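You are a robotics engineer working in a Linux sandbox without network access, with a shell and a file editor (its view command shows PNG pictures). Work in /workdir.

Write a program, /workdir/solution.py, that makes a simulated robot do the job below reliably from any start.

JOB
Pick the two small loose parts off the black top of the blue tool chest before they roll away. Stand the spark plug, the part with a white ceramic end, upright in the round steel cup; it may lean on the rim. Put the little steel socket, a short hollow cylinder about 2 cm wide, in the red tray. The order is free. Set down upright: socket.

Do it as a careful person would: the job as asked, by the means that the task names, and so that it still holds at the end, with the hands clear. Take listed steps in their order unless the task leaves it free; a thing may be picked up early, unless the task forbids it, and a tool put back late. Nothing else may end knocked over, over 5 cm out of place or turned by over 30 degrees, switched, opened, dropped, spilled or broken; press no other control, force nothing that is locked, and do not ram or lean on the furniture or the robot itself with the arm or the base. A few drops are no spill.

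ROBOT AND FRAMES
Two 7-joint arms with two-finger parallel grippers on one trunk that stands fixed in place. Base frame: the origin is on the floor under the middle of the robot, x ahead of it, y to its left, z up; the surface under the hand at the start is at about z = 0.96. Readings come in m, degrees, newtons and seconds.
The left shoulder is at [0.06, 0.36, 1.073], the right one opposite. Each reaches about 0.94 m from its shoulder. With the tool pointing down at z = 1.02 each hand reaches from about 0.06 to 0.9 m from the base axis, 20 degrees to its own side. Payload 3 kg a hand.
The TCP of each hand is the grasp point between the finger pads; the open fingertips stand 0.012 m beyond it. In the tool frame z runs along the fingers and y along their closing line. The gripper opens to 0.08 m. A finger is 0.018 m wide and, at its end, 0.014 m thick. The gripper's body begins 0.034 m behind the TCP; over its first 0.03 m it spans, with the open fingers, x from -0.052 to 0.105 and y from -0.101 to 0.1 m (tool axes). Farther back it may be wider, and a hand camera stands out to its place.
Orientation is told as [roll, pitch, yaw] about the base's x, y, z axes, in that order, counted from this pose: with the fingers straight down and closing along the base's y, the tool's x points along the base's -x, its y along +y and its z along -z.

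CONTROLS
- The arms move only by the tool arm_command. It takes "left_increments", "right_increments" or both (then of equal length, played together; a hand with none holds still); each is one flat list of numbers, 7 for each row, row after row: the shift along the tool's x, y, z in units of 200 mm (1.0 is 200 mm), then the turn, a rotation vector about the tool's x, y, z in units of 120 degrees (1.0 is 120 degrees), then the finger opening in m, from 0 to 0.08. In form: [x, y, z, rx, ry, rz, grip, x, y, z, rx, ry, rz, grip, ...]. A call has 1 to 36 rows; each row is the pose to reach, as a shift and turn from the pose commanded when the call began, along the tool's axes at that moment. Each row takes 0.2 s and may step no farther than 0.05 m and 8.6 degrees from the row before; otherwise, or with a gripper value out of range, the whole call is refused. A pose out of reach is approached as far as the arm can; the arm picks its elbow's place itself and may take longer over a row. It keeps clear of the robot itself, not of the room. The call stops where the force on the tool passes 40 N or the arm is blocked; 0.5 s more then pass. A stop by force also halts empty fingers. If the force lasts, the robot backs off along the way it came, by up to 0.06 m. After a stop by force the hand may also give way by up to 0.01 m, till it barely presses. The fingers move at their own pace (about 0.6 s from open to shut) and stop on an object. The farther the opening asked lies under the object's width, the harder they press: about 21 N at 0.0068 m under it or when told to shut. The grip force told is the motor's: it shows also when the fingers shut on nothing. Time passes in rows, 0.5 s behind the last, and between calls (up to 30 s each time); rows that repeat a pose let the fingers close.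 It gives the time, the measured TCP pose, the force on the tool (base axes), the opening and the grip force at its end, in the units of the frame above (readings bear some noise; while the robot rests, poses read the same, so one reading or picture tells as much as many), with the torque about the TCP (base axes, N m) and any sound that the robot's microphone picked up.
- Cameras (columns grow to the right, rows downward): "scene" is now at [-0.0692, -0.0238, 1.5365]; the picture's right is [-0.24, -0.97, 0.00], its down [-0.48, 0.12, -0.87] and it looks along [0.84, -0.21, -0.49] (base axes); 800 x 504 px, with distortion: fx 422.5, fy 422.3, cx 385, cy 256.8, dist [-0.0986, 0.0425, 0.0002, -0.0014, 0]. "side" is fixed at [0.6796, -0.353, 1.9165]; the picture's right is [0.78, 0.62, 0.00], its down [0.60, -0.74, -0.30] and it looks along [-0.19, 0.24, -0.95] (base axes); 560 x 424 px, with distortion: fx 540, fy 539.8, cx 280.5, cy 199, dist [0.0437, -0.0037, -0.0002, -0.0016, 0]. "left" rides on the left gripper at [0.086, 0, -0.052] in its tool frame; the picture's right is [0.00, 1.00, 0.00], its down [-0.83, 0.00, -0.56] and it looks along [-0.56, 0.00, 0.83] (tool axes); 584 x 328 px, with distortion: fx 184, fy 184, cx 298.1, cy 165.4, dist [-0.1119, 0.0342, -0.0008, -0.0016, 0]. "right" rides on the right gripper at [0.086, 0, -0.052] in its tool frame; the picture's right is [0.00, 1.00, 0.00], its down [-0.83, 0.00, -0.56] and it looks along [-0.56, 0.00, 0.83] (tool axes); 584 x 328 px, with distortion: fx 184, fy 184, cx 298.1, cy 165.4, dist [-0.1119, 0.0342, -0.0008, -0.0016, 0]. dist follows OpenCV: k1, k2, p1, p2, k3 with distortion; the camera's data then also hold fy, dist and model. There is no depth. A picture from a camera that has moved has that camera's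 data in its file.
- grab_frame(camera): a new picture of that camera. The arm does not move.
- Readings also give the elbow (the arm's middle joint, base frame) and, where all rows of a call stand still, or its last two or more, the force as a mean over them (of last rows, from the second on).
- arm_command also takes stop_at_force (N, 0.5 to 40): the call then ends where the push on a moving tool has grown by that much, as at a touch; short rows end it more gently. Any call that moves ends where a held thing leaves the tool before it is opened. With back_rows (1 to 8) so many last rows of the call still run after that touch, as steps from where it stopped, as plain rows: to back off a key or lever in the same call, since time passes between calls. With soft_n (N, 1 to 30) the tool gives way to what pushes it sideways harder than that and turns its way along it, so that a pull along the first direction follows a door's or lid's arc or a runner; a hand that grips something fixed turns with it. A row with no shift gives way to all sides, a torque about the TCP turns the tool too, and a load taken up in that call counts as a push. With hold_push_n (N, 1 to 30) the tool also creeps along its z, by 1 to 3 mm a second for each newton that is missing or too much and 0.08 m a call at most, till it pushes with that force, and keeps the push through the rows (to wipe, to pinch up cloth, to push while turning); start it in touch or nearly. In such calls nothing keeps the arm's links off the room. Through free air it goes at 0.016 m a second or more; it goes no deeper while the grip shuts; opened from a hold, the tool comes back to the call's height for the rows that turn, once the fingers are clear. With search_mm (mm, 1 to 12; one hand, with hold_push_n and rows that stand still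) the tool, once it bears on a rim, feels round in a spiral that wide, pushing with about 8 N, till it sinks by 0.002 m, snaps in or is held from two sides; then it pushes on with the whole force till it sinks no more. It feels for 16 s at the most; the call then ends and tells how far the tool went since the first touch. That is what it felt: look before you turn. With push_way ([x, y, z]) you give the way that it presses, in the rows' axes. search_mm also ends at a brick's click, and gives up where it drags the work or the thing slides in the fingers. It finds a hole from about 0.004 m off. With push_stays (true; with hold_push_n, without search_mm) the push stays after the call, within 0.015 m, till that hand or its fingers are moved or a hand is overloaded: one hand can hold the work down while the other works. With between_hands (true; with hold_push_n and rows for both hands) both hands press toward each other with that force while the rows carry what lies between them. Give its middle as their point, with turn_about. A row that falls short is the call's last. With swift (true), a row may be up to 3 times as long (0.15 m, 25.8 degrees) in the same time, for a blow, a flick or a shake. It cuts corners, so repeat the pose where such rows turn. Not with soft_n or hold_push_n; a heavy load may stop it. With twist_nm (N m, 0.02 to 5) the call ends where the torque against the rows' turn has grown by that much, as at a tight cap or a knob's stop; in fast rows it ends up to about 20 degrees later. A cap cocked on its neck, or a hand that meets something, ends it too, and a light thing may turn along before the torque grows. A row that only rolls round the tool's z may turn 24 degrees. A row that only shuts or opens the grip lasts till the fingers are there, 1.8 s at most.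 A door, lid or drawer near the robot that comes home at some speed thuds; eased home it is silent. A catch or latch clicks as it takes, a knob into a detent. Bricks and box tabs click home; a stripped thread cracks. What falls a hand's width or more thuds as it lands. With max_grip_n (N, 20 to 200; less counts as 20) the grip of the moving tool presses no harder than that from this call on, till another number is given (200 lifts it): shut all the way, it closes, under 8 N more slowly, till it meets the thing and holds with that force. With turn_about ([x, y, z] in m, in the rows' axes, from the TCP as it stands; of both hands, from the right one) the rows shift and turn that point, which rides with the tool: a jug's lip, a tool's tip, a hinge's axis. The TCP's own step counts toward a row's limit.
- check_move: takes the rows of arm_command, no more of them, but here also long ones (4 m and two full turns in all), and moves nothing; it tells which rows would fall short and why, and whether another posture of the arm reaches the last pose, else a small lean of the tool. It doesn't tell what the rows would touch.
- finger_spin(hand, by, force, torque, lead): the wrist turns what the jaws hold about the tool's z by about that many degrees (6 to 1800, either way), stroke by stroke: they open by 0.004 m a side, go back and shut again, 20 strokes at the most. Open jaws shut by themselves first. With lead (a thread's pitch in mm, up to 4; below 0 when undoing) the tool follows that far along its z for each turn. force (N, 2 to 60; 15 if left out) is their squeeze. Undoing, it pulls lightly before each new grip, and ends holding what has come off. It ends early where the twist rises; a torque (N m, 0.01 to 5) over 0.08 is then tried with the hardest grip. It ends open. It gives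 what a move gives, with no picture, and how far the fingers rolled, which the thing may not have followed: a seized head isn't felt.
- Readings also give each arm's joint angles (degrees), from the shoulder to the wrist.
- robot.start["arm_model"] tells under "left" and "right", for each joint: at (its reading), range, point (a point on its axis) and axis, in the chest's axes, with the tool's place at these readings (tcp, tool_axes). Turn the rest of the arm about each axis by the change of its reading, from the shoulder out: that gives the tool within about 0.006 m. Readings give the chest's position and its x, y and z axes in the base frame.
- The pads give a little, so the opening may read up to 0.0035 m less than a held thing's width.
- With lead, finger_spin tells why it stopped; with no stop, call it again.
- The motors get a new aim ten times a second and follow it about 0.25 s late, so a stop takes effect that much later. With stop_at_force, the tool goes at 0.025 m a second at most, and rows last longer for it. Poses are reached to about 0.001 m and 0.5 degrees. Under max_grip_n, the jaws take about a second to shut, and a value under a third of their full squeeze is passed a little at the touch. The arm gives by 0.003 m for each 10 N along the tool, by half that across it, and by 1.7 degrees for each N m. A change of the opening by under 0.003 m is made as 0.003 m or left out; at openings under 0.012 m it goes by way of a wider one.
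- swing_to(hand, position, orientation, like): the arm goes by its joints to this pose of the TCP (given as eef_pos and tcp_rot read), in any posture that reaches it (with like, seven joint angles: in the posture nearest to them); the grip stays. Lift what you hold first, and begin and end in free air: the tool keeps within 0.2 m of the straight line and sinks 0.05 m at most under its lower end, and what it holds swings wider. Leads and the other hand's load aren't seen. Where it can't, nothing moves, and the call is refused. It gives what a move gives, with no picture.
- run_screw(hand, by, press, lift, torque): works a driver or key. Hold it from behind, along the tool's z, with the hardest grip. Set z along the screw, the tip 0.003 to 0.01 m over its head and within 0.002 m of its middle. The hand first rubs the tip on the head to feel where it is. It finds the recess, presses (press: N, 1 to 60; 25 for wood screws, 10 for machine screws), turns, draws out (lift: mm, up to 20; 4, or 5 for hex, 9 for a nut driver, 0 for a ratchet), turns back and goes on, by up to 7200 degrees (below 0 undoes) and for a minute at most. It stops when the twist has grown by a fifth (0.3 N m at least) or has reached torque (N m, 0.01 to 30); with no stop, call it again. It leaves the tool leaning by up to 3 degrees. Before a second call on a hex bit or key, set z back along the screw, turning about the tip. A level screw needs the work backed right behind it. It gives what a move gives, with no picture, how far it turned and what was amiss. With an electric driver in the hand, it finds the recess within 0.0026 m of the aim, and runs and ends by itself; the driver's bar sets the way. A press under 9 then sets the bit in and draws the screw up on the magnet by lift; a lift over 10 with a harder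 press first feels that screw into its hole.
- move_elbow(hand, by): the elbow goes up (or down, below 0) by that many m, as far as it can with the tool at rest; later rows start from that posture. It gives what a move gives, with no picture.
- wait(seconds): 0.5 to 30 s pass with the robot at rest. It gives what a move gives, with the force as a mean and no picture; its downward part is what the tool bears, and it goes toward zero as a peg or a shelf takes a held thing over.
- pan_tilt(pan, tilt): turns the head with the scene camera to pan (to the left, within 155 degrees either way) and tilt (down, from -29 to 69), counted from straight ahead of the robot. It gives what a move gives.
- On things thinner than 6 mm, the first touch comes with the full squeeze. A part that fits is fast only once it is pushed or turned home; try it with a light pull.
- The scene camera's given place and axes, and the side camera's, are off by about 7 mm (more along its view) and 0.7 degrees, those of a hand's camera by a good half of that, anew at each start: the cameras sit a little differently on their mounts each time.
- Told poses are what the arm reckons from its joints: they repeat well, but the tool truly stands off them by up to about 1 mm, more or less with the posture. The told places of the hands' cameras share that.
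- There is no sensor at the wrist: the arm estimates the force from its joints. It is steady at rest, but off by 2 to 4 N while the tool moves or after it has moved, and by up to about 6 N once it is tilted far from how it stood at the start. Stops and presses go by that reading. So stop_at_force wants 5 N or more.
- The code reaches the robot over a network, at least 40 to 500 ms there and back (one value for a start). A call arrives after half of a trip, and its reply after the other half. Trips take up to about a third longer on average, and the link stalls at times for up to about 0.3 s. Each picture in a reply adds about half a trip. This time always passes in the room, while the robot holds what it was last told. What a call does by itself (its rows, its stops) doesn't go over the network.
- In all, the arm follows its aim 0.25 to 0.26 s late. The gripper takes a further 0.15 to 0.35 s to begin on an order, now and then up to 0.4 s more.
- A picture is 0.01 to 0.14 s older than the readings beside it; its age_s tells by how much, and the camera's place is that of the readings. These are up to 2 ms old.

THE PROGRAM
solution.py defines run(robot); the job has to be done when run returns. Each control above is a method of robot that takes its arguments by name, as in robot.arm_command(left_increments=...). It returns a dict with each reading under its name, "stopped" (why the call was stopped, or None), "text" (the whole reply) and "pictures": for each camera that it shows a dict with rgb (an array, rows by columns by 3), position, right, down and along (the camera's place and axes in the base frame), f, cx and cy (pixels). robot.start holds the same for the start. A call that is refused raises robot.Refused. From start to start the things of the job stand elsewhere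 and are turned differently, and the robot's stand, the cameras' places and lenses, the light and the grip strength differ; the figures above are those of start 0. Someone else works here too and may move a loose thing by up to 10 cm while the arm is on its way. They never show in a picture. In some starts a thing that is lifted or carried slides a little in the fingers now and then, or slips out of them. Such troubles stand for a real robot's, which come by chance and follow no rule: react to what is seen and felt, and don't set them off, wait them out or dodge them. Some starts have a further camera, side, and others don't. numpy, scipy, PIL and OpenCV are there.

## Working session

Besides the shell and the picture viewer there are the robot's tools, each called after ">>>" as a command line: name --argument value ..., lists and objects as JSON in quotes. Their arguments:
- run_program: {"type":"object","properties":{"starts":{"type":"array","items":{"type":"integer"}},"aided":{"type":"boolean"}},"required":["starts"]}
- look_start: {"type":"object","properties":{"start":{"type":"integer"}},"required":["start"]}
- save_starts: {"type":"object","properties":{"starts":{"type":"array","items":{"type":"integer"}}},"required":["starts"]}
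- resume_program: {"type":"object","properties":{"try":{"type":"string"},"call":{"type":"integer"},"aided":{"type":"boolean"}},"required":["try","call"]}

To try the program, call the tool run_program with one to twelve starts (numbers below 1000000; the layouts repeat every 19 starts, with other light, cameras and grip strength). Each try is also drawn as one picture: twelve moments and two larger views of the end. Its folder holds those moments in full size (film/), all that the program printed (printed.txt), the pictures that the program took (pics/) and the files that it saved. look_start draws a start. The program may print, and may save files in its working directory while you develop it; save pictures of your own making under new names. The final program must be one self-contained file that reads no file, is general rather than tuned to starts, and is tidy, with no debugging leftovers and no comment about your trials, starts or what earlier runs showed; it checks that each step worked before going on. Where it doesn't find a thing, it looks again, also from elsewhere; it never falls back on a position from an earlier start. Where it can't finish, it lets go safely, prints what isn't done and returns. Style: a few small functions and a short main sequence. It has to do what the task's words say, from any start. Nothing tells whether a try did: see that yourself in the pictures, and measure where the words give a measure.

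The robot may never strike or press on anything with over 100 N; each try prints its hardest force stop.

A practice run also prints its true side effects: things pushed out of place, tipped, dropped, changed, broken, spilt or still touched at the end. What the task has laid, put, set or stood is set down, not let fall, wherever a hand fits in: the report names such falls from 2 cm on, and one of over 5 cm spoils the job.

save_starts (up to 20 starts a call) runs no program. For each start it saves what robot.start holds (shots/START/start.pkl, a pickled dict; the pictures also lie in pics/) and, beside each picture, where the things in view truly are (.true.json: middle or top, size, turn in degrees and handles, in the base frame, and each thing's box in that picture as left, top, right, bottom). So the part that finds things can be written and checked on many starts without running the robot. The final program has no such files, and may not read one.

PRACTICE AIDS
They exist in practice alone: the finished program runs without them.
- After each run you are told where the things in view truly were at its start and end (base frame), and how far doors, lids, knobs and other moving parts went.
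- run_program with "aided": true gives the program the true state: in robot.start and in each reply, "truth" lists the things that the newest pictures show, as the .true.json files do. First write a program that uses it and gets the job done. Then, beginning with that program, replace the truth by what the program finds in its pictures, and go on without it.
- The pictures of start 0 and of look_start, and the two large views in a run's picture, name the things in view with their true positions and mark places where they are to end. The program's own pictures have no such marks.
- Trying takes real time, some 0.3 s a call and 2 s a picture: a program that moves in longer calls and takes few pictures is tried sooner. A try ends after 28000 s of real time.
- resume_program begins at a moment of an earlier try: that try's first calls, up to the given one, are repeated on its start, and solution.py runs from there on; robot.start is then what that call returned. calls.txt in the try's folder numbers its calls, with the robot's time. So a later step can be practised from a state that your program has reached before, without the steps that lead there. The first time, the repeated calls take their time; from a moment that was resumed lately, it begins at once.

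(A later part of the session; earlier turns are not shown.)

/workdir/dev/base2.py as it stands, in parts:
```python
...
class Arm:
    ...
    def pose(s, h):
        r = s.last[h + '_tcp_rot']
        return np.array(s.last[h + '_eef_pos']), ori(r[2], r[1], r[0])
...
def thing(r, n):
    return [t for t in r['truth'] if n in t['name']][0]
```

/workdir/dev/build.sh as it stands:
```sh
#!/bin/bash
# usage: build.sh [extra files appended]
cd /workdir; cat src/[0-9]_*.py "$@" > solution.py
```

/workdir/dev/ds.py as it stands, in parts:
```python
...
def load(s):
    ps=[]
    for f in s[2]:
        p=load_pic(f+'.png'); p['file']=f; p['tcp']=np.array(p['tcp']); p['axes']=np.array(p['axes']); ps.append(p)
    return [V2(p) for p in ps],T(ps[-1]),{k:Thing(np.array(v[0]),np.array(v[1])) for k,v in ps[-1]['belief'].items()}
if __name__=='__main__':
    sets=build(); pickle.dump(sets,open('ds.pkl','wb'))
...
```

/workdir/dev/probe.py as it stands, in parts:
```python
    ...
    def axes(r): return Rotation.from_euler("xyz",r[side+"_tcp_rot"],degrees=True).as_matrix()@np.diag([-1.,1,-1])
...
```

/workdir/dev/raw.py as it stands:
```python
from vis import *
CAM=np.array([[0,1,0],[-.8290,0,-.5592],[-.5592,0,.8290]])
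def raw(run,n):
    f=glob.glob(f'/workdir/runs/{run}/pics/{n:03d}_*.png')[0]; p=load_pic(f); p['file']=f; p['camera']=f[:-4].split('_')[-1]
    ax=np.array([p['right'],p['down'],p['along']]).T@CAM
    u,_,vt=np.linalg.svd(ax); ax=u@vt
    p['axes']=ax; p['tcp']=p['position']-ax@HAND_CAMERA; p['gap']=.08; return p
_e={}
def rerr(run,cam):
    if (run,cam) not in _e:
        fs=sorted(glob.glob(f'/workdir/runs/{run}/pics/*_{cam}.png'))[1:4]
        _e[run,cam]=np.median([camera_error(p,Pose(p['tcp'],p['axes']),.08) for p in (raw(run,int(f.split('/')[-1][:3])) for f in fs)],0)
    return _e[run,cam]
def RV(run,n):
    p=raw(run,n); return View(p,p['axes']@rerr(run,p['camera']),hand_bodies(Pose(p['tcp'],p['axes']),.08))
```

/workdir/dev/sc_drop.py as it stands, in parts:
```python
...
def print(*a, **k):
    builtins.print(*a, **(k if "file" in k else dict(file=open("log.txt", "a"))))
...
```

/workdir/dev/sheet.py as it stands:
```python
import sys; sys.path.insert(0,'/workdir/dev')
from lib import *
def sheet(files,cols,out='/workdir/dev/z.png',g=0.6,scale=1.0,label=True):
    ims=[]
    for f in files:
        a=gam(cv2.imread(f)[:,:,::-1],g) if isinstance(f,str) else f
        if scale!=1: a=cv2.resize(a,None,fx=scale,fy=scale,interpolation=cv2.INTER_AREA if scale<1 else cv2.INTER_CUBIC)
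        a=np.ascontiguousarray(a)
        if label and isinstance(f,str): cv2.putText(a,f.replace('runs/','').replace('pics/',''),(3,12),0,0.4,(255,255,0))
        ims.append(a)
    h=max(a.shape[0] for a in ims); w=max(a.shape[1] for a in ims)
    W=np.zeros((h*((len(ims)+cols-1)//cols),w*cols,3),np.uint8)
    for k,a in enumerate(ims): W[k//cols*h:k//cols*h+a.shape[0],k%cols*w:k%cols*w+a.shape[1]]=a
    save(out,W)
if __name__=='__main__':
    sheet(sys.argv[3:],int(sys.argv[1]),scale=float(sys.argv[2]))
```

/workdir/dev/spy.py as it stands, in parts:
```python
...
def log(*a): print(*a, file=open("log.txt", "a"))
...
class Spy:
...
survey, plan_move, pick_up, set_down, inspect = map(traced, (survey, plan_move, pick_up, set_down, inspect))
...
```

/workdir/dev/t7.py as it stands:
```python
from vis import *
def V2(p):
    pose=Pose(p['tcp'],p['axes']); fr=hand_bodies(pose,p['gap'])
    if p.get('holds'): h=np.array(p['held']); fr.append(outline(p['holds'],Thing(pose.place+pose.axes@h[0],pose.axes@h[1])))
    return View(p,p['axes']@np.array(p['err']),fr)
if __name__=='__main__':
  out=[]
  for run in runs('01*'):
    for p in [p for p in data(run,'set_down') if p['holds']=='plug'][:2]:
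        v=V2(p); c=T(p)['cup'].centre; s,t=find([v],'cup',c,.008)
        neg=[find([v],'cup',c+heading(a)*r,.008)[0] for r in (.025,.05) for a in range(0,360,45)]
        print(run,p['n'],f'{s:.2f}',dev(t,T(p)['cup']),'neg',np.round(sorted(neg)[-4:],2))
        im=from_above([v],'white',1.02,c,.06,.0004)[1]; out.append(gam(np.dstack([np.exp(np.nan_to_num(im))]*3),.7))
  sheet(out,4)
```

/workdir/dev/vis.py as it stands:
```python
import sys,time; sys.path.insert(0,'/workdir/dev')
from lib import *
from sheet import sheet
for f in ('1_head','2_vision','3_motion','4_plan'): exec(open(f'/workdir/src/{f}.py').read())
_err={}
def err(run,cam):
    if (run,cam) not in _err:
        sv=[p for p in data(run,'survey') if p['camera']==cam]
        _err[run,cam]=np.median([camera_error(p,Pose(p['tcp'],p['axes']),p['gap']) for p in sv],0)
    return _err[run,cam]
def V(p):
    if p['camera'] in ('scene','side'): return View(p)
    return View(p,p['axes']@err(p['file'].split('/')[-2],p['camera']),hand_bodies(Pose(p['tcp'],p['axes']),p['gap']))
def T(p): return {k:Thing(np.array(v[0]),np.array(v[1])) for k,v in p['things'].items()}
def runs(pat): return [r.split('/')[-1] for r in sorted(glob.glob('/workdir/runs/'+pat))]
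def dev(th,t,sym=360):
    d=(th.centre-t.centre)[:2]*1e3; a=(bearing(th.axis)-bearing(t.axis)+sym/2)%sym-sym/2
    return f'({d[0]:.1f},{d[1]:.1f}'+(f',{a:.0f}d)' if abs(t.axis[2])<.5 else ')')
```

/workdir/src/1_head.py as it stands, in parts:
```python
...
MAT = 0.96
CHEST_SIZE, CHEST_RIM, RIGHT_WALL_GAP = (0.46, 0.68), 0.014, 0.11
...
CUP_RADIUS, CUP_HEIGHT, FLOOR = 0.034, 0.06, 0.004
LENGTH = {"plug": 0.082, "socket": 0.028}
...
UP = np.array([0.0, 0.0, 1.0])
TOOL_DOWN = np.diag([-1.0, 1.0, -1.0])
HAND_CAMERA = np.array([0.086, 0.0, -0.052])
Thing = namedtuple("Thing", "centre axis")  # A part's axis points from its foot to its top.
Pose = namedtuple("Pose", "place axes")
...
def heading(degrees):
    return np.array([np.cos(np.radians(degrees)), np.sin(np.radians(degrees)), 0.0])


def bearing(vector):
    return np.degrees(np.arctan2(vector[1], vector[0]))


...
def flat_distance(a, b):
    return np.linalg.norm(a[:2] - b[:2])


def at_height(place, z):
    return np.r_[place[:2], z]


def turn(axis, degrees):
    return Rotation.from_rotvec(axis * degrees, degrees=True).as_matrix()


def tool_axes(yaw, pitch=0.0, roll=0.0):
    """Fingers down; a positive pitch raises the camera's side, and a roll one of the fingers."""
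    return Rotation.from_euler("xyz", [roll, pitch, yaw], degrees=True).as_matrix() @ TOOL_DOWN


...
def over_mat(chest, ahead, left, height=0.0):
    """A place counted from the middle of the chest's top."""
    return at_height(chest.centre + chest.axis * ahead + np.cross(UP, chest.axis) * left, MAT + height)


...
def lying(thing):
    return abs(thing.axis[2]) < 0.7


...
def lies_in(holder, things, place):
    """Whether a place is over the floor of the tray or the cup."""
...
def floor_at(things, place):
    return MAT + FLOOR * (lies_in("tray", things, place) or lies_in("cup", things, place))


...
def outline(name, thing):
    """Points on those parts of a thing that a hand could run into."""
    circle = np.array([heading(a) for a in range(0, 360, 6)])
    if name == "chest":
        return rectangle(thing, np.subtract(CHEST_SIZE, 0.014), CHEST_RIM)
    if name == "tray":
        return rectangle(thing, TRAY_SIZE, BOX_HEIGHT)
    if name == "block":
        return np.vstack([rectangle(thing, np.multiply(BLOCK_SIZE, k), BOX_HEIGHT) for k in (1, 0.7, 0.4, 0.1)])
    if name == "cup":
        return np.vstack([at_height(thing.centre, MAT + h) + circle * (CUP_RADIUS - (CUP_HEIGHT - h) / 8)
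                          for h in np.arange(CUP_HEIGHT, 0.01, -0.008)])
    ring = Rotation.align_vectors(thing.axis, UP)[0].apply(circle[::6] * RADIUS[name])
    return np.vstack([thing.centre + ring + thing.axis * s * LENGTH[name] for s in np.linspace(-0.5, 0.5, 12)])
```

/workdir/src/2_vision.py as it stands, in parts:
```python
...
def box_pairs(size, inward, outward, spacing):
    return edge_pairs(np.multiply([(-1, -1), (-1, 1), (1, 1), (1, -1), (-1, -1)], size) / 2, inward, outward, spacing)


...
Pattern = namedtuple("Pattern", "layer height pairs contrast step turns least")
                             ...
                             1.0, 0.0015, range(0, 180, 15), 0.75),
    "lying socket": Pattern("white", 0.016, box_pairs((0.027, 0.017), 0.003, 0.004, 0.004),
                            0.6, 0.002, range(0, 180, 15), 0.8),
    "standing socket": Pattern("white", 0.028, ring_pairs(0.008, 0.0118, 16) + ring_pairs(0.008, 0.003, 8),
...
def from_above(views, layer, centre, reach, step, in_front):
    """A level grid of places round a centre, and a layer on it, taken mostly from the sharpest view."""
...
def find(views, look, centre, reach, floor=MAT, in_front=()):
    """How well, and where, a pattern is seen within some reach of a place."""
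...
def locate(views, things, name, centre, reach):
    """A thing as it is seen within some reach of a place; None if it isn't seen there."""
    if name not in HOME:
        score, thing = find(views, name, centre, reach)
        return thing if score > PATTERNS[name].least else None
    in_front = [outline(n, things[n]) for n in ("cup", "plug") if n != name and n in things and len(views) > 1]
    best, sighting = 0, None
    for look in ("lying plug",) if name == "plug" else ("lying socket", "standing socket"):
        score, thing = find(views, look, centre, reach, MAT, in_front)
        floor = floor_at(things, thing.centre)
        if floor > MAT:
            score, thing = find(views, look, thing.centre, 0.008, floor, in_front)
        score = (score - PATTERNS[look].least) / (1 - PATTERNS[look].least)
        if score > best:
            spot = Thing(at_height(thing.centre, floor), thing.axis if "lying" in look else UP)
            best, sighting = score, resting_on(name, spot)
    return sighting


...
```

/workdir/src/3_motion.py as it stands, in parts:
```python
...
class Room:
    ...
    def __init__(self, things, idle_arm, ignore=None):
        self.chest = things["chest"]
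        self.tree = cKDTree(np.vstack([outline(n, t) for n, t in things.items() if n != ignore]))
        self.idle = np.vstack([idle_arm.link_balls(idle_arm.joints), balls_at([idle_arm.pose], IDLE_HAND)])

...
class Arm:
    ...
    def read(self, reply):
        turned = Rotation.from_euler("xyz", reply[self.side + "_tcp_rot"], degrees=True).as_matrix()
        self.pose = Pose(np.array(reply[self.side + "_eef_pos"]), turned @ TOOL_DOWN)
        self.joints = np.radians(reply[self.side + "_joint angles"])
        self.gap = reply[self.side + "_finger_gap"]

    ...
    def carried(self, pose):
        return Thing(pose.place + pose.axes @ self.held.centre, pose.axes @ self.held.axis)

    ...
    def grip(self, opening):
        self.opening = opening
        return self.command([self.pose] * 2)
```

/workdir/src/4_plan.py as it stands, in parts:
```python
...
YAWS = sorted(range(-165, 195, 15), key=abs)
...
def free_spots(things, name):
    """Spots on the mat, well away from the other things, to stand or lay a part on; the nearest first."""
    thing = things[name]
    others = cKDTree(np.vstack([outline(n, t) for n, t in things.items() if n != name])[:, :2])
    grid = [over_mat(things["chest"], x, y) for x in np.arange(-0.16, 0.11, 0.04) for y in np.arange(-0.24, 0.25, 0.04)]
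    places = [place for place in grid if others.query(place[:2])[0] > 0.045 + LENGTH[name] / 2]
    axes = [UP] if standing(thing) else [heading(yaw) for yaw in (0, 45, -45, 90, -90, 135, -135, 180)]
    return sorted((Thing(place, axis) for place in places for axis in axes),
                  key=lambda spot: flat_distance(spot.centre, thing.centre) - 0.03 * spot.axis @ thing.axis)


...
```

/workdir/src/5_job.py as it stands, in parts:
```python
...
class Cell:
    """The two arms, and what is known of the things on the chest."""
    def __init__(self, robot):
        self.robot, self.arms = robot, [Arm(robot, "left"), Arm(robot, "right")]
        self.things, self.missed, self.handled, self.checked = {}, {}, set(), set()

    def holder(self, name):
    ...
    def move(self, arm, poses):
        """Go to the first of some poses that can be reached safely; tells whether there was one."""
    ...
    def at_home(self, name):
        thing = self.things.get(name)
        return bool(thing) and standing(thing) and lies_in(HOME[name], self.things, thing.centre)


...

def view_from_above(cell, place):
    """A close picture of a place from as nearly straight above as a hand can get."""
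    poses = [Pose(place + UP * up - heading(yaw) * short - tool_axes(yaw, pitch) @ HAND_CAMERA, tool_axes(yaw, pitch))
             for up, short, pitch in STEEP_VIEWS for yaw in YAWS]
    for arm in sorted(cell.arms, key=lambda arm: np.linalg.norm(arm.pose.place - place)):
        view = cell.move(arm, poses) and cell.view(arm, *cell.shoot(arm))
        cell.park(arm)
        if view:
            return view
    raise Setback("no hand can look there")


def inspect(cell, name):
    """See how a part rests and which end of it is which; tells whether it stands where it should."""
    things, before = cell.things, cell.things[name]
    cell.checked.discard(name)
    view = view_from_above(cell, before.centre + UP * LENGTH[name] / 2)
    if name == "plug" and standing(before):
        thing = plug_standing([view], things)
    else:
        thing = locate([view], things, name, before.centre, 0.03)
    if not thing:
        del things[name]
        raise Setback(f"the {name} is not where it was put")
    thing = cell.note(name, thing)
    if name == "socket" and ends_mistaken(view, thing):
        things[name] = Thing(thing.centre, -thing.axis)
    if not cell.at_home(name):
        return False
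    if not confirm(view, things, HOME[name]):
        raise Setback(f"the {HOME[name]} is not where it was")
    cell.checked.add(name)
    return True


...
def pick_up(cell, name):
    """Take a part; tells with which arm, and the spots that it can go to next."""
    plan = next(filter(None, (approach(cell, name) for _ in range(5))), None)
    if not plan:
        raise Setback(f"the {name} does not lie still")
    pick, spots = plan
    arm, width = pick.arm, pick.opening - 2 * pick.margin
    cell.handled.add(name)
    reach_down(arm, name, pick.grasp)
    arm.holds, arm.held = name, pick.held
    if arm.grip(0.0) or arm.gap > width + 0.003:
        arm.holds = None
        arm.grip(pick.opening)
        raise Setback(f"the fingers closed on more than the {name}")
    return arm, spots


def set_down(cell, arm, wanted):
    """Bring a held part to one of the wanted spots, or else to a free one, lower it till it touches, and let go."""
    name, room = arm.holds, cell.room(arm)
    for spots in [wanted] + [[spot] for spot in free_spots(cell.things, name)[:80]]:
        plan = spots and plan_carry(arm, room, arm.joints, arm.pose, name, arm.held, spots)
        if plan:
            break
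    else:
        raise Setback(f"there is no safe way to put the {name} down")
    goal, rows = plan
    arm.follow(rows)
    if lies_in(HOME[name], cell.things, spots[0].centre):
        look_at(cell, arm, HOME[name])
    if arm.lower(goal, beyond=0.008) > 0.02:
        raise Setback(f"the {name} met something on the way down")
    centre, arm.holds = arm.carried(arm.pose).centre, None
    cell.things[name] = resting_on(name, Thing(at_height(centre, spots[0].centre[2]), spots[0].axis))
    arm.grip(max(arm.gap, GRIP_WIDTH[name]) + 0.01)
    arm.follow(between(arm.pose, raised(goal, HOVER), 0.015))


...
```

View /workdir/dev/z.png

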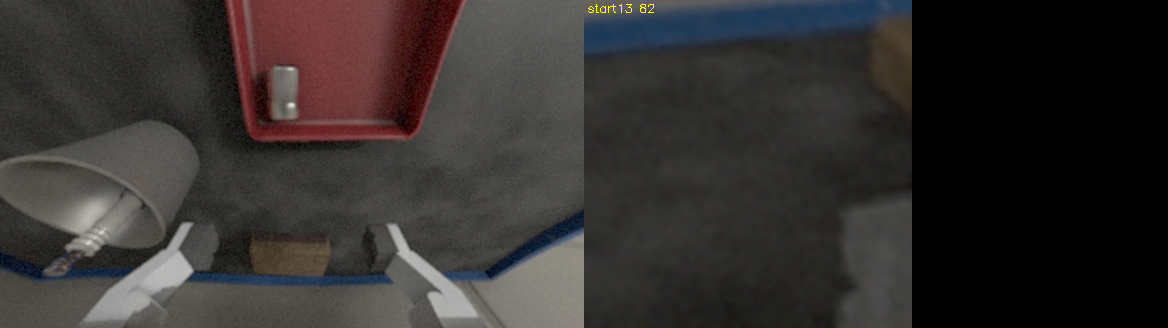

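```bash
cd /workdir/dev; cat > t25.py <<'E'
from ds import *
out=[]
for run in runs('0[12]*'):
    try: L=open(f'/workdir/runs/{run}/spy.txt').read().split('\n')
    except: continue
    js=[json.load(open(f)) for f in sorted(glob.glob(f'/workdir/runs/{run}/d[0-9]*.json'))]
    if not js or 'truth' not in js[0] or 'belief' not in js[0]: continue
    try: drops=[int(l.split()[-1]) for l in open(f'/workdir/runs/{run}/log.txt') if l.startswith('DROP')]
    except: drops=[]
    for l in L:
        if 'left the tool' in l:
            n=int(l.split()[0])
            after=[j for j in js if j['n']>n and j['truth']['socket']['n']>n]; before=[j for j in js if j['n']<n]
            if not after or not before: continue
            a=after[min(3,len(after)-1)]; th=T(a); be={k:Thing(np.array(v[0]),np.array(v[1])) for k,v in a['belief'].items()}; c=th['socket'].centre
            moved=flat_distance(c,T(before[-1])['socket'].centre); pm=flat_distance(th['plug'].centre,T(before[-1])['plug'].centre)
            near={k:round(cKDTree(outline(k,o)[:,:2]).query(c[:2])[0]*1e3) for k,o in be.items() if k!='socket'}
            out.append((a['truth']['socket']['tilt'],moved,lies_in('tray',be,c),min(near.values()),c[2]<.9,pm))
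o=np.array(out,float); ly=(o[:,0]>45)&(o[:,0]<135)
print('slips',len(o),'lying',ly.sum(),'upright',(o[:,0]<45).sum(),'inverted',(o[:,0]>135).sum(),'in tray',o[:,2].sum(),'upright in tray',(o[:,2]*(o[:,0]<45)).sum(),'near<20',(o[:,3]<20).sum(),'floor',o[:,4].sum(),'plug moved',(o[:,5]>.005).sum())
E
OMP_NUM_THREADS=1 python t25.py
```

```text
slips 28 lying 26 upright 2 inverted 0 in tray 0.0 upright in tray 0.0 near<20 4 floor 0.0 plug moved 0
```

```bash
cd /workdir/dev; OMP_NUM_THREADS=1 python ds.py; cat > t26.py <<'E'
from ds import *
import raw
sets=pickle.load(open('ds.pkl','rb'))
cases=[]
for s in sets:
    ly=60<s[3]<120
    if not ly and (s[0]=='pick_up' or hash(s[2][0][-9:])%3): continue
    vs,th,be=load(s)
    be={**{k:v for k,v in th.items() if k in('tray','cup','plug')},**be}
    if 'chest' not in be: continue
    be['cup']=Thing(th['cup'].centre,UP); be['plug']=th['plug'] if th['plug'].centre[2]>.99 else Thing(th['plug'].centre,be['plug'].axis if lying(be['plug']) else heading(0))
    cases.append((s[0],s[1]+s[2][0][-5:],vs,be,th['socket'].centre,ly))
run='028_start116'; be={'chest':Thing(np.array([.669,-.1,.97]),heading(0)),'cup':Thing(np.array([.696,-.161,1.02]),UP),'plug':Thing(np.array([.696,-.161,1.005]),UP)}; c=np.array([.711,-.117,.968])
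for n in (149,320,424,528): cases.append(('inspect',f'116_{n}',[raw.RV(run,n)],be,c,True))
for ns in ((41,43,46,48,52,55,57,60),(64,66,68,73,76,78,80),(108,110,113,115,119,121,123,126),(129,132,134,139,141,143,145),(154,157,159,161,164,167,169,171),(175,177,179,183,186,188,190)):
    cases.append(('tour',f'116_{ns[0]}',[raw.RV(run,n) for n in ns],be,c,True))
# cache the rectified images
ims=[]
for tag,name,vs,be,c,ly in cases:
    fr=[outline(n,be[n]) for n in('cup','plug')]; fl=MAT+FLOOR*(ly and c[2]>.9705); d={}
    for h in (.012,.016):
        if tag=='tour': d[h]=from_above(vs,'white',at_height(be['chest'].centre,fl+h),np.divide(CHEST_SIZE,2)+.012,.002,fr)
        else: d[h]=from_above(vs,'white',at_height(c,fl+h),.06,.002,fr)
        d[h]=(d[h][0][0,0],d[h][1],from_above(vs,'white',at_height(c,fl+h),.03,.0005,fr)[1])
    ims.append((tag,name,c,ly,d))
pickle.dump(ims,open('ims.pkl','wb')); print(len(ims))
E
PYTHONHASHSEED=0 OMP_NUM_THREADS=1 python t26.py
cat > t27.py <<'E'
from vis import *
import pickle, multiprocessing as mp
ims=pickle.load(open('ims.pkl','rb'))
def scores(image,pairs,contrast,step,rim,norm):
    r,c=image.shape[0]-2*rim,image.shape[1]-2*rim; best=np.full((r,c),-1,np.float32)
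    for ang in range(0,180,15 if step>.001 else 5):
        s=np.zeros((r,c),np.float32); n=np.zeros((r,c),np.float32)
        for (a,b),(e,d) in np.int32(np.rint(np.array(pairs)@turn(UP,ang)[:2,:2].T/step))+rim:
            v=np.tanh((image[a:a+r,b:b+c]-image[e:e+r,d:d+c])/contrast); n+=np.isfinite(v); s+=cv2.patchNaNs(v,0)
        best=np.maximum(best,s/np.maximum(n,norm*len(pairs)))
    return best
def ev(cfg):
    h,size,inw,outw,contrast,norm=cfg; pairs=box_pairs(size,inw,outw,.004); R={}
    for tag,name,c,ly,d in ims:
        o,im,fine=d[h]; s=scores(im,pairs,contrast,.002,12,norm)
        X,Y=np.meshgrid(o[0]+(12+np.arange(s.shape[0]))*.002,o[1]+(12+np.arange(s.shape[1]))*.002,indexing='ij'); dist=np.hypot(X-c[0],Y-c[1])
        f=s[dist>(.012 if ly else .03)].max(); t=scores(fine,pairs,contrast,.0005,52,norm).max()
        R.setdefault(tag,[]).append((t if ly else np.nan,f,name,t if not ly else np.nan))
    return R
def line(cfg):
    R=ev(cfg); out=str(cfg)
    for tag in('tour','inspect','pick_up'):
        t=np.array([r[0] for r in R[tag]]); f=np.array([r[1] for r in R[tag]]); ok=np.isfinite(t)
        out+=f' | {tag[:4]} t {np.sort(t[ok])[[0,3,10]].round(2)} f {np.sort(f)[::-1][[0,3]].round(2)} lose {(t[ok]<f[ok]).sum()}'
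    return out
if __name__=='__main__':
    cfgs=eval(sys.argv[1])
    with mp.Pool(2) as P:
        for l in P.imap(line,cfgs): print(l,flush=True)
E
time OMP_NUM_THREADS=1 python t27.py "[(.016,(.027,.017),.003,.004,c,n) for c in (.6,.35,.2) for n in (1,.8)]+[(.012,(.027,.017),.003,.004,.35,.8),(.016,(.026,.015),.003,.004,.35,.8)]"
```

```text
Counter({('pick_up', 'up'): 166, ('pick_up', 'lying'): 158, ('tour', 'up'): 140, ('inspect', 'up'): 119, ('inspect', 'lying'): 86, ('tour', 'lying'): 66})bash:  7257 Killed                     PYTHONHASHSEED=0 OMP_NUM_THREADS=1 python t26.py
Traceback (most recent call last):
  File "/workdir/dev/t27.py", line 3, in <module>
    ims=pickle.load(open('ims.pkl','rb'))
                    ~~~~^^^^^^^^^^^^^^^^
FileNotFoundError: [Errno 2] No such file or directory: 'ims.pkl'

real	0m0.555s
user	0m0.306s
sys	0m0.095s
```

```bash
cd /workdir/dev; cat > t26.py <<'E'
from ds import *
import raw
sets=pickle.load(open('ds.pkl','rb'))
def cases():
    seen=set()
    for k,s in enumerate(sets):
        ly=60<s[3]<120
        if not ly and (s[0]=='pick_up' or k%3): continue
        vs,th,be=load(s); key=(s[0],s[1],tuple(th['socket'].centre),round(vs[0].place[2],2))
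        if 'chest' not in be or key in seen: continue
        seen.add(key)
        be['cup']=Thing(th['cup'].centre,UP); be['plug']=th['plug'] if th['plug'].centre[2]>.99 else Thing(th['plug'].centre,be['plug'].axis if 'plug' in be and lying(be['plug']) else heading(0))
        yield s[0],s[1]+s[2][0][-5:],vs,be,th['socket'].centre,ly
    run='028_start116'; be={'chest':Thing(np.array([.669,-.1,.97]),heading(0)),'cup':Thing(np.array([.696,-.161,1.02]),UP),'plug':Thing(np.array([.696,-.161,1.005]),UP)}; c=np.array([.711,-.117,.968])
    for n in (149,320): yield 'inspect',f'116_{n}',[raw.RV(run,n)],be,c,True
    for ns in ((41,43,46,48,52,55,57,60),(64,66,68,73,76,78,80),(108,110,113,115,119,121,123,126),(154,157,159,161,164,167,169,171),(175,177,179,183,186,188,190)):
        yield 'tour',f'116_{ns[0]}',[raw.RV(run,n) for n in ns],be,c,True
if __name__=='__main__':
  ims=[]
  for tag,name,vs,be,c,ly in cases():
    fr=[outline(n,be[n]) for n in('cup','plug')]; fl=MAT+FLOOR*(ly and c[2]>.9705); d={}
    for h in (.012,.016):
        if tag=='tour': a=from_above(vs,'white',at_height(be['chest'].centre,fl+h),np.divide(CHEST_SIZE,2)+.012,.002,fr)
        else: a=from_above(vs,'white',at_height(c,fl+h),.06,.002,fr)
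        d[h]=(a[0][0,0].copy(),a[1],from_above(vs,'white',at_height(c,fl+h),.03,.0005,fr)[1])
    ims.append((tag,name,c,ly,d))
  pickle.dump(ims,open('ims.pkl','wb')); print(len(ims))
E
OMP_NUM_THREADS=1 python t26.py; time OMP_NUM_THREADS=1 python t27.py "[(.016,(.027,.017),.003,.004,c,n) for c in (.6,.35,.2) for n in (1,.8)]+[(.012,(.027,.017),.003,.004,.35,.8),(.016,(.026,.015),.003,.004,.35,.8)]"
```

```text
344
(0.016, (0.027, 0.017), 0.003, 0.004, 0.6, 1) | tour t [0.65 0.76 0.86] f [0.88 0.77] lose 2 | insp t [0.71 0.77 0.87] f [0.63 0.6 ] lose 0 | pick t [0.   0.58 0.76] f [0.71 0.64] lose 2
(0.016, (0.027, 0.017), 0.003, 0.004, 0.6, 0.8) | tour t [0.65 0.76 0.86] f [0.88 0.77] lose 2 | insp t [0.71 0.83 0.87] f [0.63 0.6 ] lose 0 | pick t [0.   0.62 0.76] f [0.72 0.67] lose 2
(0.016, (0.027, 0.017), 0.003, 0.004, 0.35, 1) | tour t [0.71 0.85 0.96] f [0.98 0.86] lose 2 | insp t [0.81 0.9  0.97] f [0.74 0.67] lose 0 | pick t [0.   0.63 0.88] f [0.8  0.73] lose 2
(0.016, (0.027, 0.017), 0.003, 0.004, 0.35, 0.8) | tour t [0.74 0.85 0.96] f [0.98 0.86] lose 2 | insp t [0.81 0.92 0.97] f [0.74 0.67] lose 0 | pick t [0.   0.78 0.89] f [0.83 0.75] lose 2
(0.016, (0.027, 0.017), 0.003, 0.004, 0.2, 1) | tour t [0.75 0.91 1.  ] f [1.   0.93] lose 3 | insp t [0.85 0.97 1.  ] f [0.83 0.75] lose 0 | pick t [0.   0.67 0.95] f [0.86 0.79] lose 4
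(0.016, (0.027, 0.017), 0.003, 0.004, 0.2, 0.8) | tour t [0.82 0.91 1.  ] f [1.   0.93] lose 2 | insp t [0.85 0.97 1.  ] f [0.83 0.75] lose 0 | pick t [0.   0.84 0.95] f [0.9  0.85] lose 2
(0.012, (0.027, 0.017), 0.003, 0.004, 0.35, 0.8) | tour t [0.79 0.9  0.97] f [0.92 0.87] lose 2 | insp t [0.85 0.94 0.98] f [0.74 0.67] lose 0 | pick t [0.   0.73 0.85] f [0.83 0.77] lose 4
(0.016, (0.026, 0.015), 0.003, 0.004, 0.35, 0.8) | tour t [0.81 0.93 0.98] f [0.86 0.84] lose 1 | insp t [0.94 0.96 0.98] f [0.78 0.68] lose 0 | pick t [0.   0.82 0.9 ] f [0.85 0.82] lose 2
real	0m25.999s
user	0m49.159s
sys	0m0.998s
```

```bash
cd /workdir/dev; OMP_NUM_THREADS=1 python t27.py "[(h,s,i,o,c,.8) for h in (.012,.016) for s,i,o in (((.026,.015),.003,.004),((.026,.015),.002,.003),((.026,.014),.002,.004),((.026,.016),.004,.003)) for c in (.35,.5)]" | cut -c1-170 | sed 's/0\././g'; cat > t28.py <<'E'
from t27 import *
R=ev(eval(sys.argv[1]))
for tag in R:
    print(tag,'false',[(r[2][4:],round(float(r[1]),2)) for r in sorted(R[tag],key=lambda r:-r[1])[:5]])
    print(tag,'true',[(r[2][4:],round(float(r[0]),2)) for r in sorted((r for r in R[tag] if np.isfinite(r[0])),key=lambda r:r[0])[:6]])
    print(tag,'lying score of standing',np.round(sorted(r[3] for r in R[tag] if np.isfinite(r[3]))[-4:],2))
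E
OMP_NUM_THREADS=1 python t28.py "(.016,(.026,.015),.003,.004,.4,.8)"
```

```text
(.012, (.026, .015), .003, .004, .35, .8) | tour t [.85 .9  .98] f [.89 .85] lose 0 | insp t [.94 .96 .98] f [.75 .66] lose 0 | pick t [.   .71 .87] f
(.012, (.026, .015), .003, .004, .5, .8) | tour t [.79 .83 .94] f [.82 .8 ] lose 0 | insp t [.88 .91 .94] f [.68 .62] lose 0 | pick t [.   .66 .79] f 
(.012, (.026, .015), .002, .003, .35, .8) | tour t [.79 .9  .96] f [.88 .87] lose 0 | insp t [.91 .95 .98] f [.83 .65] lose 0 | pick t [.   .69 .83] f
(.012, (.026, .015), .002, .003, .5, .8) | tour t [.72 .83 .91] f [.82 .8 ] lose 0 | insp t [.87 .89 .94] f [.77 .59] lose 0 | pick t [.   .63 .77] f 
(.012, (.026, .014), .002, .004, .35, .8) | tour t [.85 .92 .98] f [.88 .85] lose 0 | insp t [.95 .97 .98] f [.74 .7 ] lose 0 | pick t [.   .72 .87] f
(.012, (.026, .014), .002, .004, .5, .8) | tour t [.8  .85 .94] f [.82 .81] lose 0 | insp t [.89 .91 .95] f [.69 .65] lose 0 | pick t [.   .67 .8 ] f 
(.012, (.026, .016), .004, .003, .35, .8) | tour t [.79 .88 .97] f [.9  .89] lose 1 | insp t [.92 .94 .98] f [.81 .75] lose 0 | pick t [.   .72 .85] f
(.012, (.026, .016), .004, .003, .5, .8) | tour t [.73 .81 .92] f [.85 .83] lose 1 | insp t [.86 .88 .94] f [.77 .7 ] lose 0 | pick t [.   .68 .77] f 
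(.016, (.026, .015), .003, .004, .35, .8) | tour t [.81 .93 .98] f [.86 .84] lose 1 | insp t [.94 .96 .98] f [.78 .68] lose 0 | pick t [.   .82 .9 ] f
(.016, (.026, .015), .003, .004, .5, .8) | tour t [.76 .84 .93] f [.82 .78] lose 2 | insp t [.88 .9  .95] f [.72 .63] lose 0 | pick t [.   .73 .84] f 
(.016, (.026, .015), .002, .003, .35, .8) | tour t [.76 .88 .95] f [.89 .86] lose 2 | insp t [.9  .96 .98] f [.83 .68] lose 0 | pick t [.   .71 .84] f
(.016, (.026, .015), .002, .003, .5, .8) | tour t [.68 .81 .89] f [.82 .8 ] lose 2 | insp t [.86 .9  .94] f [.77 .64] lose 0 | pick t [.   .65 .78] f 
(.016, (.026, .014), .002, .004, .35, .8) | tour t [.8  .91 .97] f [.87 .86] lose 1 | insp t [.95 .97 .98] f [.79 .72] lose 0 | pick t [.   .78 .88] f
(.016, (.026, .014), .002, .004, .5, .8) | tour t [.75 .85 .93] f [.81 .8 ] lose 2 | insp t [.89 .92 .95] f [.74 .68] lose 0 | pick t [.   .69 .83] f 
(.016, (.026, .016), .004, .003, .35, .8) | tour t [.81 .87 .96] f [.89 .88] lose 2 | insp t [.91 .93 .98] f [.81 .76] lose 0 | pick t [.   .73 .86] f
(.016, (.026, .016), .004, .003, .5, .8) | tour t [.74 .81 .91] f [.85 .83] lose 2 | insp t [.86 .88 .94] f [.77 .71] lose 0 | pick t [.   .68 .78] f 
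tour false [('start54/d029', 0.84), ('start28/d004', 0.84), ('41', 0.83), ('start35/d117', 0.82), ('154', 0.82)]
tour true [('154', 0.79), ('41', 0.85), ('108', 0.88), ('start39/d189', 0.9), ('start5/d130', 0.95), ('start5/d059', 0.95)]
tour lying score of standing [0.7  0.72 0.76 0.79]
inspect false [('start13/d188', 0.76), ('start68/d080', 0.74), ('start2/d128', 0.69), ('start4/d110', 0.66), ('start2/d186', 0.65)]
inspect true [('320', 0.92), ('start13/d113', 0.93), ('149', 0.94), ('start5/d172', 0.94), ('start2/d051', 0.95), ('start2/d233', 0.96)]
inspect lying score of standing [0.76 0.79 0.83 0.94]
pick_up false [('start2/d054', 0.84), ('start39/d215', 0.82), ('start5/d220', 0.81), ('start5/d122', 0.8), ('start4/d209', 0.78)]
pick_up true [('start2/d240', 0.0), ('start39/d106', 0.58), ('start2/d236', 0.69), ('start4/d289', 0.78), ('start8/d056', 0.79), ('start2/d204', 0.83)]
pick_up lying score of standing []
```

```bash
cd /workdir; cat > dev/ed.py <<'E'
def sub(f,a,b):
    f='/workdir/src/'+f; s=open(f).read(); assert s.count(a)==1,(f,a,s.count(a)); open(f,'w').write(s.replace(a,b))
E
cd dev; python - <<'E'
from ed import sub
sub('2_vision.py','''Pattern("white", 0.016, box_pairs((0.027, 0.017), 0.003, 0.004, 0.004),
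                            0.6, 0.002, range(0, 180, 15), 0.8),''','''Pattern("white", 0.013, box_pairs((0.026, 0.014), 0.002, 0.004, 0.004),
                            0.4, 0.002, range(0, 180, 15), 0.83),''')
sub('2_vision.py',''' if n != name and n in things and len(views) > 1]''',''' if n != name and n in things]''')
sub('1_head.py','''    return np.vstack([thing.centre + ring + thing.axis * s * LENGTH[name] for s in np.linspace(-0.5, 0.5, 12)])
''','''    return np.vstack([thing.centre + ring + thing.axis * s * LENGTH[name] for s in np.linspace(-0.5, 0.5, 12)])


def outlines(things, ignore):
    return np.vstack([outline(name, thing) for name, thing in things.items() if name != ignore])
''')
sub('3_motion.py','cKDTree(np.vstack([outline(n, t) for n, t in things.items() if n != ignore]))','cKDTree(outlines(things, ignore))')
sub('4_plan.py','''    thing = things[name]
    others = cKDTree(np.vstack([outline(n, t) for n, t in things.items() if n != name])[:, :2])''','''    thing, others = things[name], cKDTree(outlines(things, name)[:, :2])''')
sub('5_job.py','''def view_from_above(cell, place):
    """A close picture of a place from as nearly straight above as a hand can get."""
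    poses = [Pose(place + UP * up - heading(yaw) * short - tool_axes(yaw, pitch) @ HAND_CAMERA, tool_axes(yaw, pitch))
             for up, short, pitch in STEEP_VIEWS for yaw in YAWS]
    for arm in sorted(cell.arms, key=lambda arm: np.linalg.norm(arm.pose.place - place)):
''','''def view_from_above(cell, name):
    """A close picture of a part, past what stands beside it, from as nearly straight above as a hand can get."""
    def free_sight(pose):
        line = np.linspace(top, pose.place + pose.axes @ HAND_CAMERA, 20)[4:]
        return min(others.query(line)[0].min(), 0.014)

    top, others = cell.things[name].centre + UP * LENGTH[name] / 2, cKDTree(outlines(cell.things, name))
    poses = [Pose(top + UP * up - heading(yaw) * short - tool_axes(yaw, pitch) @ HAND_CAMERA, tool_axes(yaw, pitch))
             for up, short, pitch in STEEP_VIEWS for yaw in YAWS]
    poses.sort(key=free_sight, reverse=True)
    for arm in sorted(cell.arms, key=lambda arm: np.linalg.norm(arm.pose.place - top)):
''')
sub('5_job.py','view_from_above(cell, before.centre + UP * LENGTH[name] / 2)','view_from_above(cell, name)')
sub('5_job.py','''    """See how a part rests and which end of it is which; tells whether it stands where it should."""''','''    """See how a part rests and which end of it is which; tells whether it has been stood where it should be."""''')
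sub('5_job.py','''    if not cell.at_home(name):
        return False''','''    if not cell.at_home(name) or name in cell.not_set_down:  # What has fallen into its place is put there again.
        return False''')
sub('5_job.py','''        self.things, self.missed, self.handled, self.checked = {}, {}, set(), set()
''','''        self.things, self.missed = {}, {}
        self.handled, self.not_set_down, self.checked = set(), set(), set()
''')
sub('5_job.py','''    arm.holds, arm.held = name, pick.held
''','''    arm.holds, arm.held = name, pick.held
    cell.not_set_down.add(name)
''')
sub('5_job.py','''    centre, arm.holds = arm.carried(arm.pose).centre, None
''','''    centre, arm.holds = arm.carried(arm.pose).centre, None
    cell.not_set_down.discard(name)
''')
E
cat > t29.py <<'E'
from t26 import *
import multiprocessing as mp
res=[]
for k,(tag,name,vs,be,c,ly) in enumerate(cases()):
    if k%2!=int(sys.argv[1]): continue
    fr=[outline(n,be[n]) for n in('cup','plug')]
    if tag=='pick_up':
        s,t=find(vs,'lying socket',c,.012,MAT+FLOOR*(c[2]>.9705)); res.append((tag,name,ly,s,0,abs((t.centre-c)@vs[0].axes[0]),True)); continue
    ctr,reach=(be['chest'].centre,np.divide(CHEST_SIZE,2)-.012) if tag=='tour' else (c,.03)
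    t=locate(vs,be,'socket',ctr,reach); fl=floor_at(be,c)
    a=find(vs,'lying socket',ctr,reach,fl,fr)[0]; b=find(vs,'standing socket',ctr if tag!='tour' or ly else c,reach if tag!='tour' or ly else .01,fl,fr)[0]
    res.append((tag,name,ly,a,b,flat_distance(t.centre,c) if t else 9,bool(t) and lying(t)==ly))
pickle.dump(res,open(f't29_{sys.argv[1]}.pkl','wb'))
E
cat > t30.py <<'E'
import pickle,numpy as np
R=sum((pickle.load(open(f't29_{k}.pkl','rb')) for k in (0,1)),[])
for tag in('tour','inspect','pick_up'):
  for ly in (True,False):
    r=[x for x in R if x[0]==tag and x[2]==ly]
    if not r: continue
    a,b,e=(np.array([x[k] for x in r]) for k in (3,4,5)); m=((a-.83)/.17-(b-.65)/.35)*(1 if ly else -1)
    print(tag,'lying' if ly else 'up',len(r),'err mm',np.percentile(e*1e3,[50,90,98]).round(1),'own',np.sort(a if ly else b)[:4].round(2),'other',np.sort(b if ly else a)[-3:].round(2),'margin',np.sort(m)[:3].round(2))
    print('   bad',[(x[1],round(x[3],2),round(x[4],2),round(x[5],3)) for x in r if not x[6] or x[5]>.005][:6])
E
export OMP_NUM_THREADS=1; python t29.py 0 & python t29.py 1; wait; python t30.py | sed 's/np.float64//g'
```

```text
tour lying 48 err mm [  1.4   3.6 712.8] own [0.8  0.91 0.91 0.91] other [0.58 0.58 0.62] margin [0.05 0.65 0.76]
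   bad [('116_154', 0.8, 0.56, 9), ('116_41', 0.91, 0.54, (0.184))]
tour up 39 err mm [1.  2.1 7.1] own [0.73 0.8  0.85 0.85] other [0.84 0.85 0.87] margin [0.5 0.5 0.7]
   bad [('022_start55/d005', 0.79, 0.73, (0.008)), ('025_start76/d005', 0.8, 0.92, (0.007))]
inspect lying 74 err mm [1.1 2.8 4.1] own [0.9  0.94 0.95 0.96] other [0.47 0.49 0.49] margin [1.39 1.4  1.41]
   bad []
inspect up 35 err mm [1.3 2.  2.4] own [0.93 0.94 0.95 0.95] other [0.72 0.73 0.89] margin [0.61 1.54 1.6 ]
   bad []
pick_up lying 148 err mm [0.9 2.2 4.7] own [0.41 0.71 0.81 0.82] other [0 0 0] margin [-0.63  1.17  1.73]
   bad [('019_start39/d106', 0.71, 0, (0.005)), ('029_start4/d289', 0.85, 0, (0.005))]
```

```bash
cd /workdir/dev; cat > t31.py <<'E'
from t27 import *
pairs=box_pairs((.026,.014),.002,.004,.004); R=[]
for tag,name,c,ly,d in ims:
    if tag!='tour': continue
    o,im,fine=d[.012]; s=scores(im,pairs,.4,.002,12,1)
    X,Y=np.meshgrid(o[0]+(12+np.arange(s.shape[0]))*.002,o[1]+(12+np.arange(s.shape[1]))*.002,indexing='ij'); s[np.hypot(X-c[0],Y-c[1])<.03]=0
    i,j=np.unravel_index(s.argmax(),s.shape); P=np.pad(np.nan_to_num(np.exp(im)),20)[i+12:i+52,j+12:j+52]
    a=cv2.resize(gam(np.dstack([P]*3),.6),(110,110)); cv2.putText(a,f'{s.max():.2f} {name[-12:-5] or name}',(1,10),0,.35,(255,255,0)); cv2.putText(a,f'{(i-s.shape[0]/2)*.002:.2f} {(j-s.shape[1]/2)*.002:.2f}',(1,105),0,.35,(255,255,0)); R.append((s.max(),a))
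R.sort(key=lambda r:-r[0]); sheet([r[1] for r in R[:20]],10)
E
OMP_NUM_THREADS=1 python t31.py
```

```text
(no output)
```

View /workdir/dev/z.png

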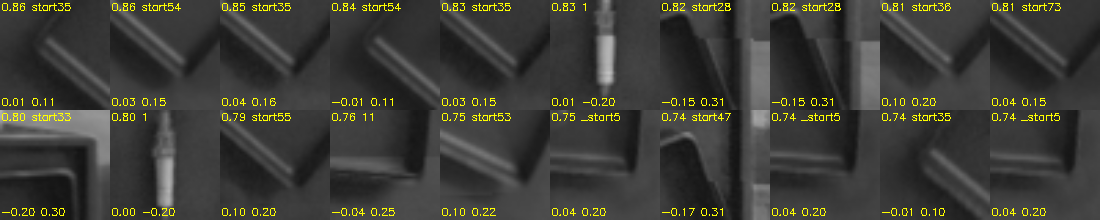

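```bash
cd /workdir/dev; python - <<'E'
from ed import sub
sub('2_vision.py','''        if score > best:
''','''        on_rim = "tray" in things and cdist([thing.centre[:2]], outline("tray", things["tray"])[:, :2]).min() < 0.006
        if score > best and not on_rim:  # The gleam on the tray's rim can look like steel.
''')
E
cat > sc_roll.py <<'E'


# dev scenario: relay the lying socket with forced rolled grasps
def run(robot):
    robot = Spy(robot); cell = Cell(robot); survey(cell); rng = np.random.default_rng(1); out = []
    arm, _ = pick_up(cell, "socket")
    spot = free_spots({**cell.things, "socket": Thing(over_mat(cell.things["chest"], -.04, 0, .009), heading(0))}, "socket")
    pk = None
    # lay it down: regrasp tilted is needed, so drop it from low down instead
    cell.move(arm, [Pose(s.centre + UP * .06, tool_axes(0, -25)) for s in spot[:80:8]]); arm.holds = None; arm.grip(.035)
    global grasps
    all_grasps = grasps
    for roll, pitch, side, skew in [(16, 0, 0, 0), (-16, 0, 90, 0), (16, -30, 0, 0), (16, -15, 90, 22), (-16, -15, 0, 22), (10, 0, 0, 0), (10, -30, 90, 0), (-16, 15, 0, -22)]:
        try:
            survey(cell); inspect(cell, "socket"); th = cell.things["socket"]
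            if not lying(th): out.append("standing"); break
            def grasps(name, thing, to_stand, cramped):
                gs = []
                for g in ([] if to_stand or not cramped else all_grasps(name, thing, False, True)):
                    r, p, y = Rotation.from_matrix(g.axes @ TOOL_DOWN).as_euler("xyz", degrees=True)
                    if abs(r - roll) < 1 and abs(p - pitch) < 1 and abs((y - bearing(thing.axis) - side - skew + 90) % 180 - 90) < 1: gs.append(g)
                return gs
            arm, spots = pick_up(cell, "socket"); gap = arm.gap; set_down(cell, arm, spots)
            out.append(f"{roll}/{pitch}/{side}/{skew} ok {gap * 1e3:.0f}")
        except Setback as e:
            out.append(f"{roll}/{pitch}/{side}/{skew} {str(e)[-22:]}")
    print("; ".join(out))
E
./build.sh dev/spy.py dev/sc_roll.py
```

```text
(no output)
```

>>> run_program --starts '[2,4,10]' --aided true

```text
start 2: the program ran to its end; ended at 706 s after 287 calls; force stops 0; side effects: socket tipped; picture: runs/030_start2/film.png
truly, at the start (base frame, m): spark plug middle [0.669, -0.3, 0.969], turned 90.0 degrees; steel cup middle [0.696, -0.161, 0.99], turned 164.0 degrees; three-eighths drive socket middle [0.815, -0.164, 0.974], turned 168.0 degrees; red tray middle [0.566, 0.127, 0.971], turned -5.0 degrees; top tool chest drawer middle [0.569, -0.1, 0.872], slid to 0.0 (shut 0.0, open 0.375)
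truly, at the end (base frame, m): spark plug middle [0.669, -0.3, 0.969], turned 90.0 degrees; steel cup middle [0.696, -0.161, 0.99], turned 164.0 degrees; three-eighths drive socket middle [0.662, -0.063, 0.969], turned -135.0 degrees; red tray middle [0.566, 0.127, 0.971], turned -5.0 degrees; sanding block middle [0.808, -0.07, 0.971], turned 90.0 degrees; top tool chest drawer middle [0.569, -0.1, 0.872], slid to 0.0 (shut 0.0, open 0.375); second tool chest drawer middle [0.569, -0.1, 0.779], slid to 0.0 (shut 0.0, open 0.375); third tool chest drawer middle [0.569, -0.1, 0.685], slid to 0.0 (shut 0.0, open 0.375)
truly, parts that move: top tool chest drawer slides from 0 (shut) to 375 (open) mm: 0 at the start, 0 to 0 on the way, 0 at the end; second tool chest drawer slides from 0 (shut) to 375 (open) mm: 0 at the start, 0 to 0 on the way, 0 at the end; third tool chest drawer slides from 0 (shut) to 375 (open) mm: 0 at the start, 0 to 0 on the way, 0 at the end; fourth tool chest drawer slides from 0 (shut) to 375 (open) mm: 0 at the start, 0 to 0 on the way, 0 at the end
16/0/0/0 et is not where it was; -16/0/90/0 way to take the socket; 16/-30/0/0 ok 13; 16/-15/90/22 ok 30; -16/-15/0/22 ok 16; 10/0/0/0 ok 18; 10/-30/90/0 ok 28; -16/15/0/-22 ok 17

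start 4: the program ran to its end; ended at 652 s after 294 calls; force stops 0; side effects: socket tipped; picture: runs/030_start4/film.png
truly, at the start (base frame, m): spark plug middle [0.669, -0.3, 0.969], turned 90.0 degrees; steel cup middle [0.619, -0.182, 0.99], turned 55.0 degrees; three-eighths drive socket middle [0.509, -0.241, 0.974], turned 39.0 degrees; red tray middle [0.646, 0.145, 0.971], turned -144.0 degrees; sanding block middle [0.808, -0.07, 0.971], turned 90.0 degrees; top tool chest drawer middle [0.569, -0.1, 0.872], slid to 0.0 (shut 0.0, open 0.375)
truly, at the end (base frame, m): spark plug middle [0.669, -0.3, 0.969], turned 90.0 degrees; steel cup middle [0.619, -0.182, 0.99], turned 55.0 degrees; three-eighths drive socket middle [0.658, -0.063, 0.968], turned -1.0 degrees; red tray middle [0.646, 0.145, 0.971], turned -144.0 degrees; sanding block middle [0.808, -0.07, 0.971], turned 90.0 degrees; top tool chest drawer middle [0.569, -0.1, 0.872], slid to 0.0 (shut 0.0, open 0.375); second tool chest drawer middle [0.569, -0.1, 0.779], slid to 0.0 (shut 0.0, open 0.375); third tool chest drawer middle [0.569, -0.1, 0.685], slid to 0.0 (shut 0.0, open 0.375)
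truly, parts that move: top tool chest drawer slides from 0 (shut) to 375 (open) mm: 0 at the start, 0 to 0 on the way, 0 at the end; second tool chest drawer slides from 0 (shut) to 375 (open) mm: 0 at the start, 0 to 0 on the way, 0 at the end; third tool chest drawer slides from 0 (shut) to 375 (open) mm: 0 at the start, 0 to 0 on the way, 0 at the end; fourth tool chest drawer slides from 0 (shut) to 375 (open) mm: 0 at the start, 0 to 0 on the way, 0 at the end
16/0/0/0 ok 17; -16/0/90/0 ok 28; 16/-30/0/0 ok 16; 16/-15/90/22 ok 13; -16/-15/0/22 ok 16; 10/0/0/0 ok 16; 10/-30/90/0 way to take the socket; -16/15/0/-22 ok 16

start 10: the program crashed; ended at 52 s after 27 calls; force stops 0; side effects: socket tipped; picture: runs/030_start10/film.png
truly, at the start (base frame, m): spark plug middle [0.669, -0.3, 0.969], turned 90.0 degrees; steel cup middle [0.809, -0.188, 0.99], turned 107.0 degrees; three-eighths drive socket middle [0.709, -0.002, 0.974], turned -27.0 degrees; red tray middle [0.645, 0.148, 0.971], turned 109.0 degrees; sanding block middle [0.808, -0.07, 0.971], turned 90.0 degrees
truly, at the end (base frame, m): spark plug middle [0.669, -0.3, 0.969], turned 90.0 degrees; steel cup middle [0.809, -0.188, 0.99], turned 107.0 degrees; three-eighths drive socket middle [0.705, 0.027, 0.968], turned 172.0 degrees; red tray middle [0.645, 0.148, 0.971], turned 109.0 degrees; sanding block middle [0.808, -0.07, 0.971], turned 90.0 degrees; top tool chest drawer middle [0.569, -0.1, 0.872], slid to 0.0 (shut 0.0, open 0.375); second tool chest drawer middle [0.569, -0.1, 0.779], slid to 0.0 (shut 0.0, open 0.375); third tool chest drawer middle [0.569, -0.1, 0.685], slid to 0.0 (shut 0.0, open 0.375)
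truly, parts that move: top tool chest drawer slides from 0 (shut) to 375 (open) mm: 0 at the start, 0 to 0 on the way, 0 at the end; second tool chest drawer slides from 0 (shut) to 375 (open) mm: 0 at the start, 0 to 0 on the way, 0 at the end; third tool chest drawer slides from 0 (shut) to 375 (open) mm: 0 at the start, 0 to 0 on the way, 0 at the end; fourth tool chest drawer slides from 0 (shut) to 375 (open) mm: 0 at the start, 0 to 0 on the way, 0 at the end
Traceback (most recent call last):
  File "solution.py", line 1085, in run
    cell.move(arm, [Pose(s.centre + UP * .06, tool_axes(0, -25)) for s in spot[:80:8]]); arm.holds = None; arm.grip(.035)
    ~~~~~~~~~^^^^^^^^^^^^^^^^^^^^^^^^^^^^^^^^^^^^^^^^^^^^^^^^^^^^^^^^^^^^^^^^^^^^^^^^^^
  File "solution.py", line 732, in move
    arm.follow(way[0])
    ~~~~~~~~~~^^^^^^^^
  File "solution.py", line 522, in follow
    stopped = self.command(poses)
  File "solution.py", line 515, in command
    raise Setback(f"the {lost} is not in the fingers")
<run_path>.Setback: the socket is not in the fingers
```

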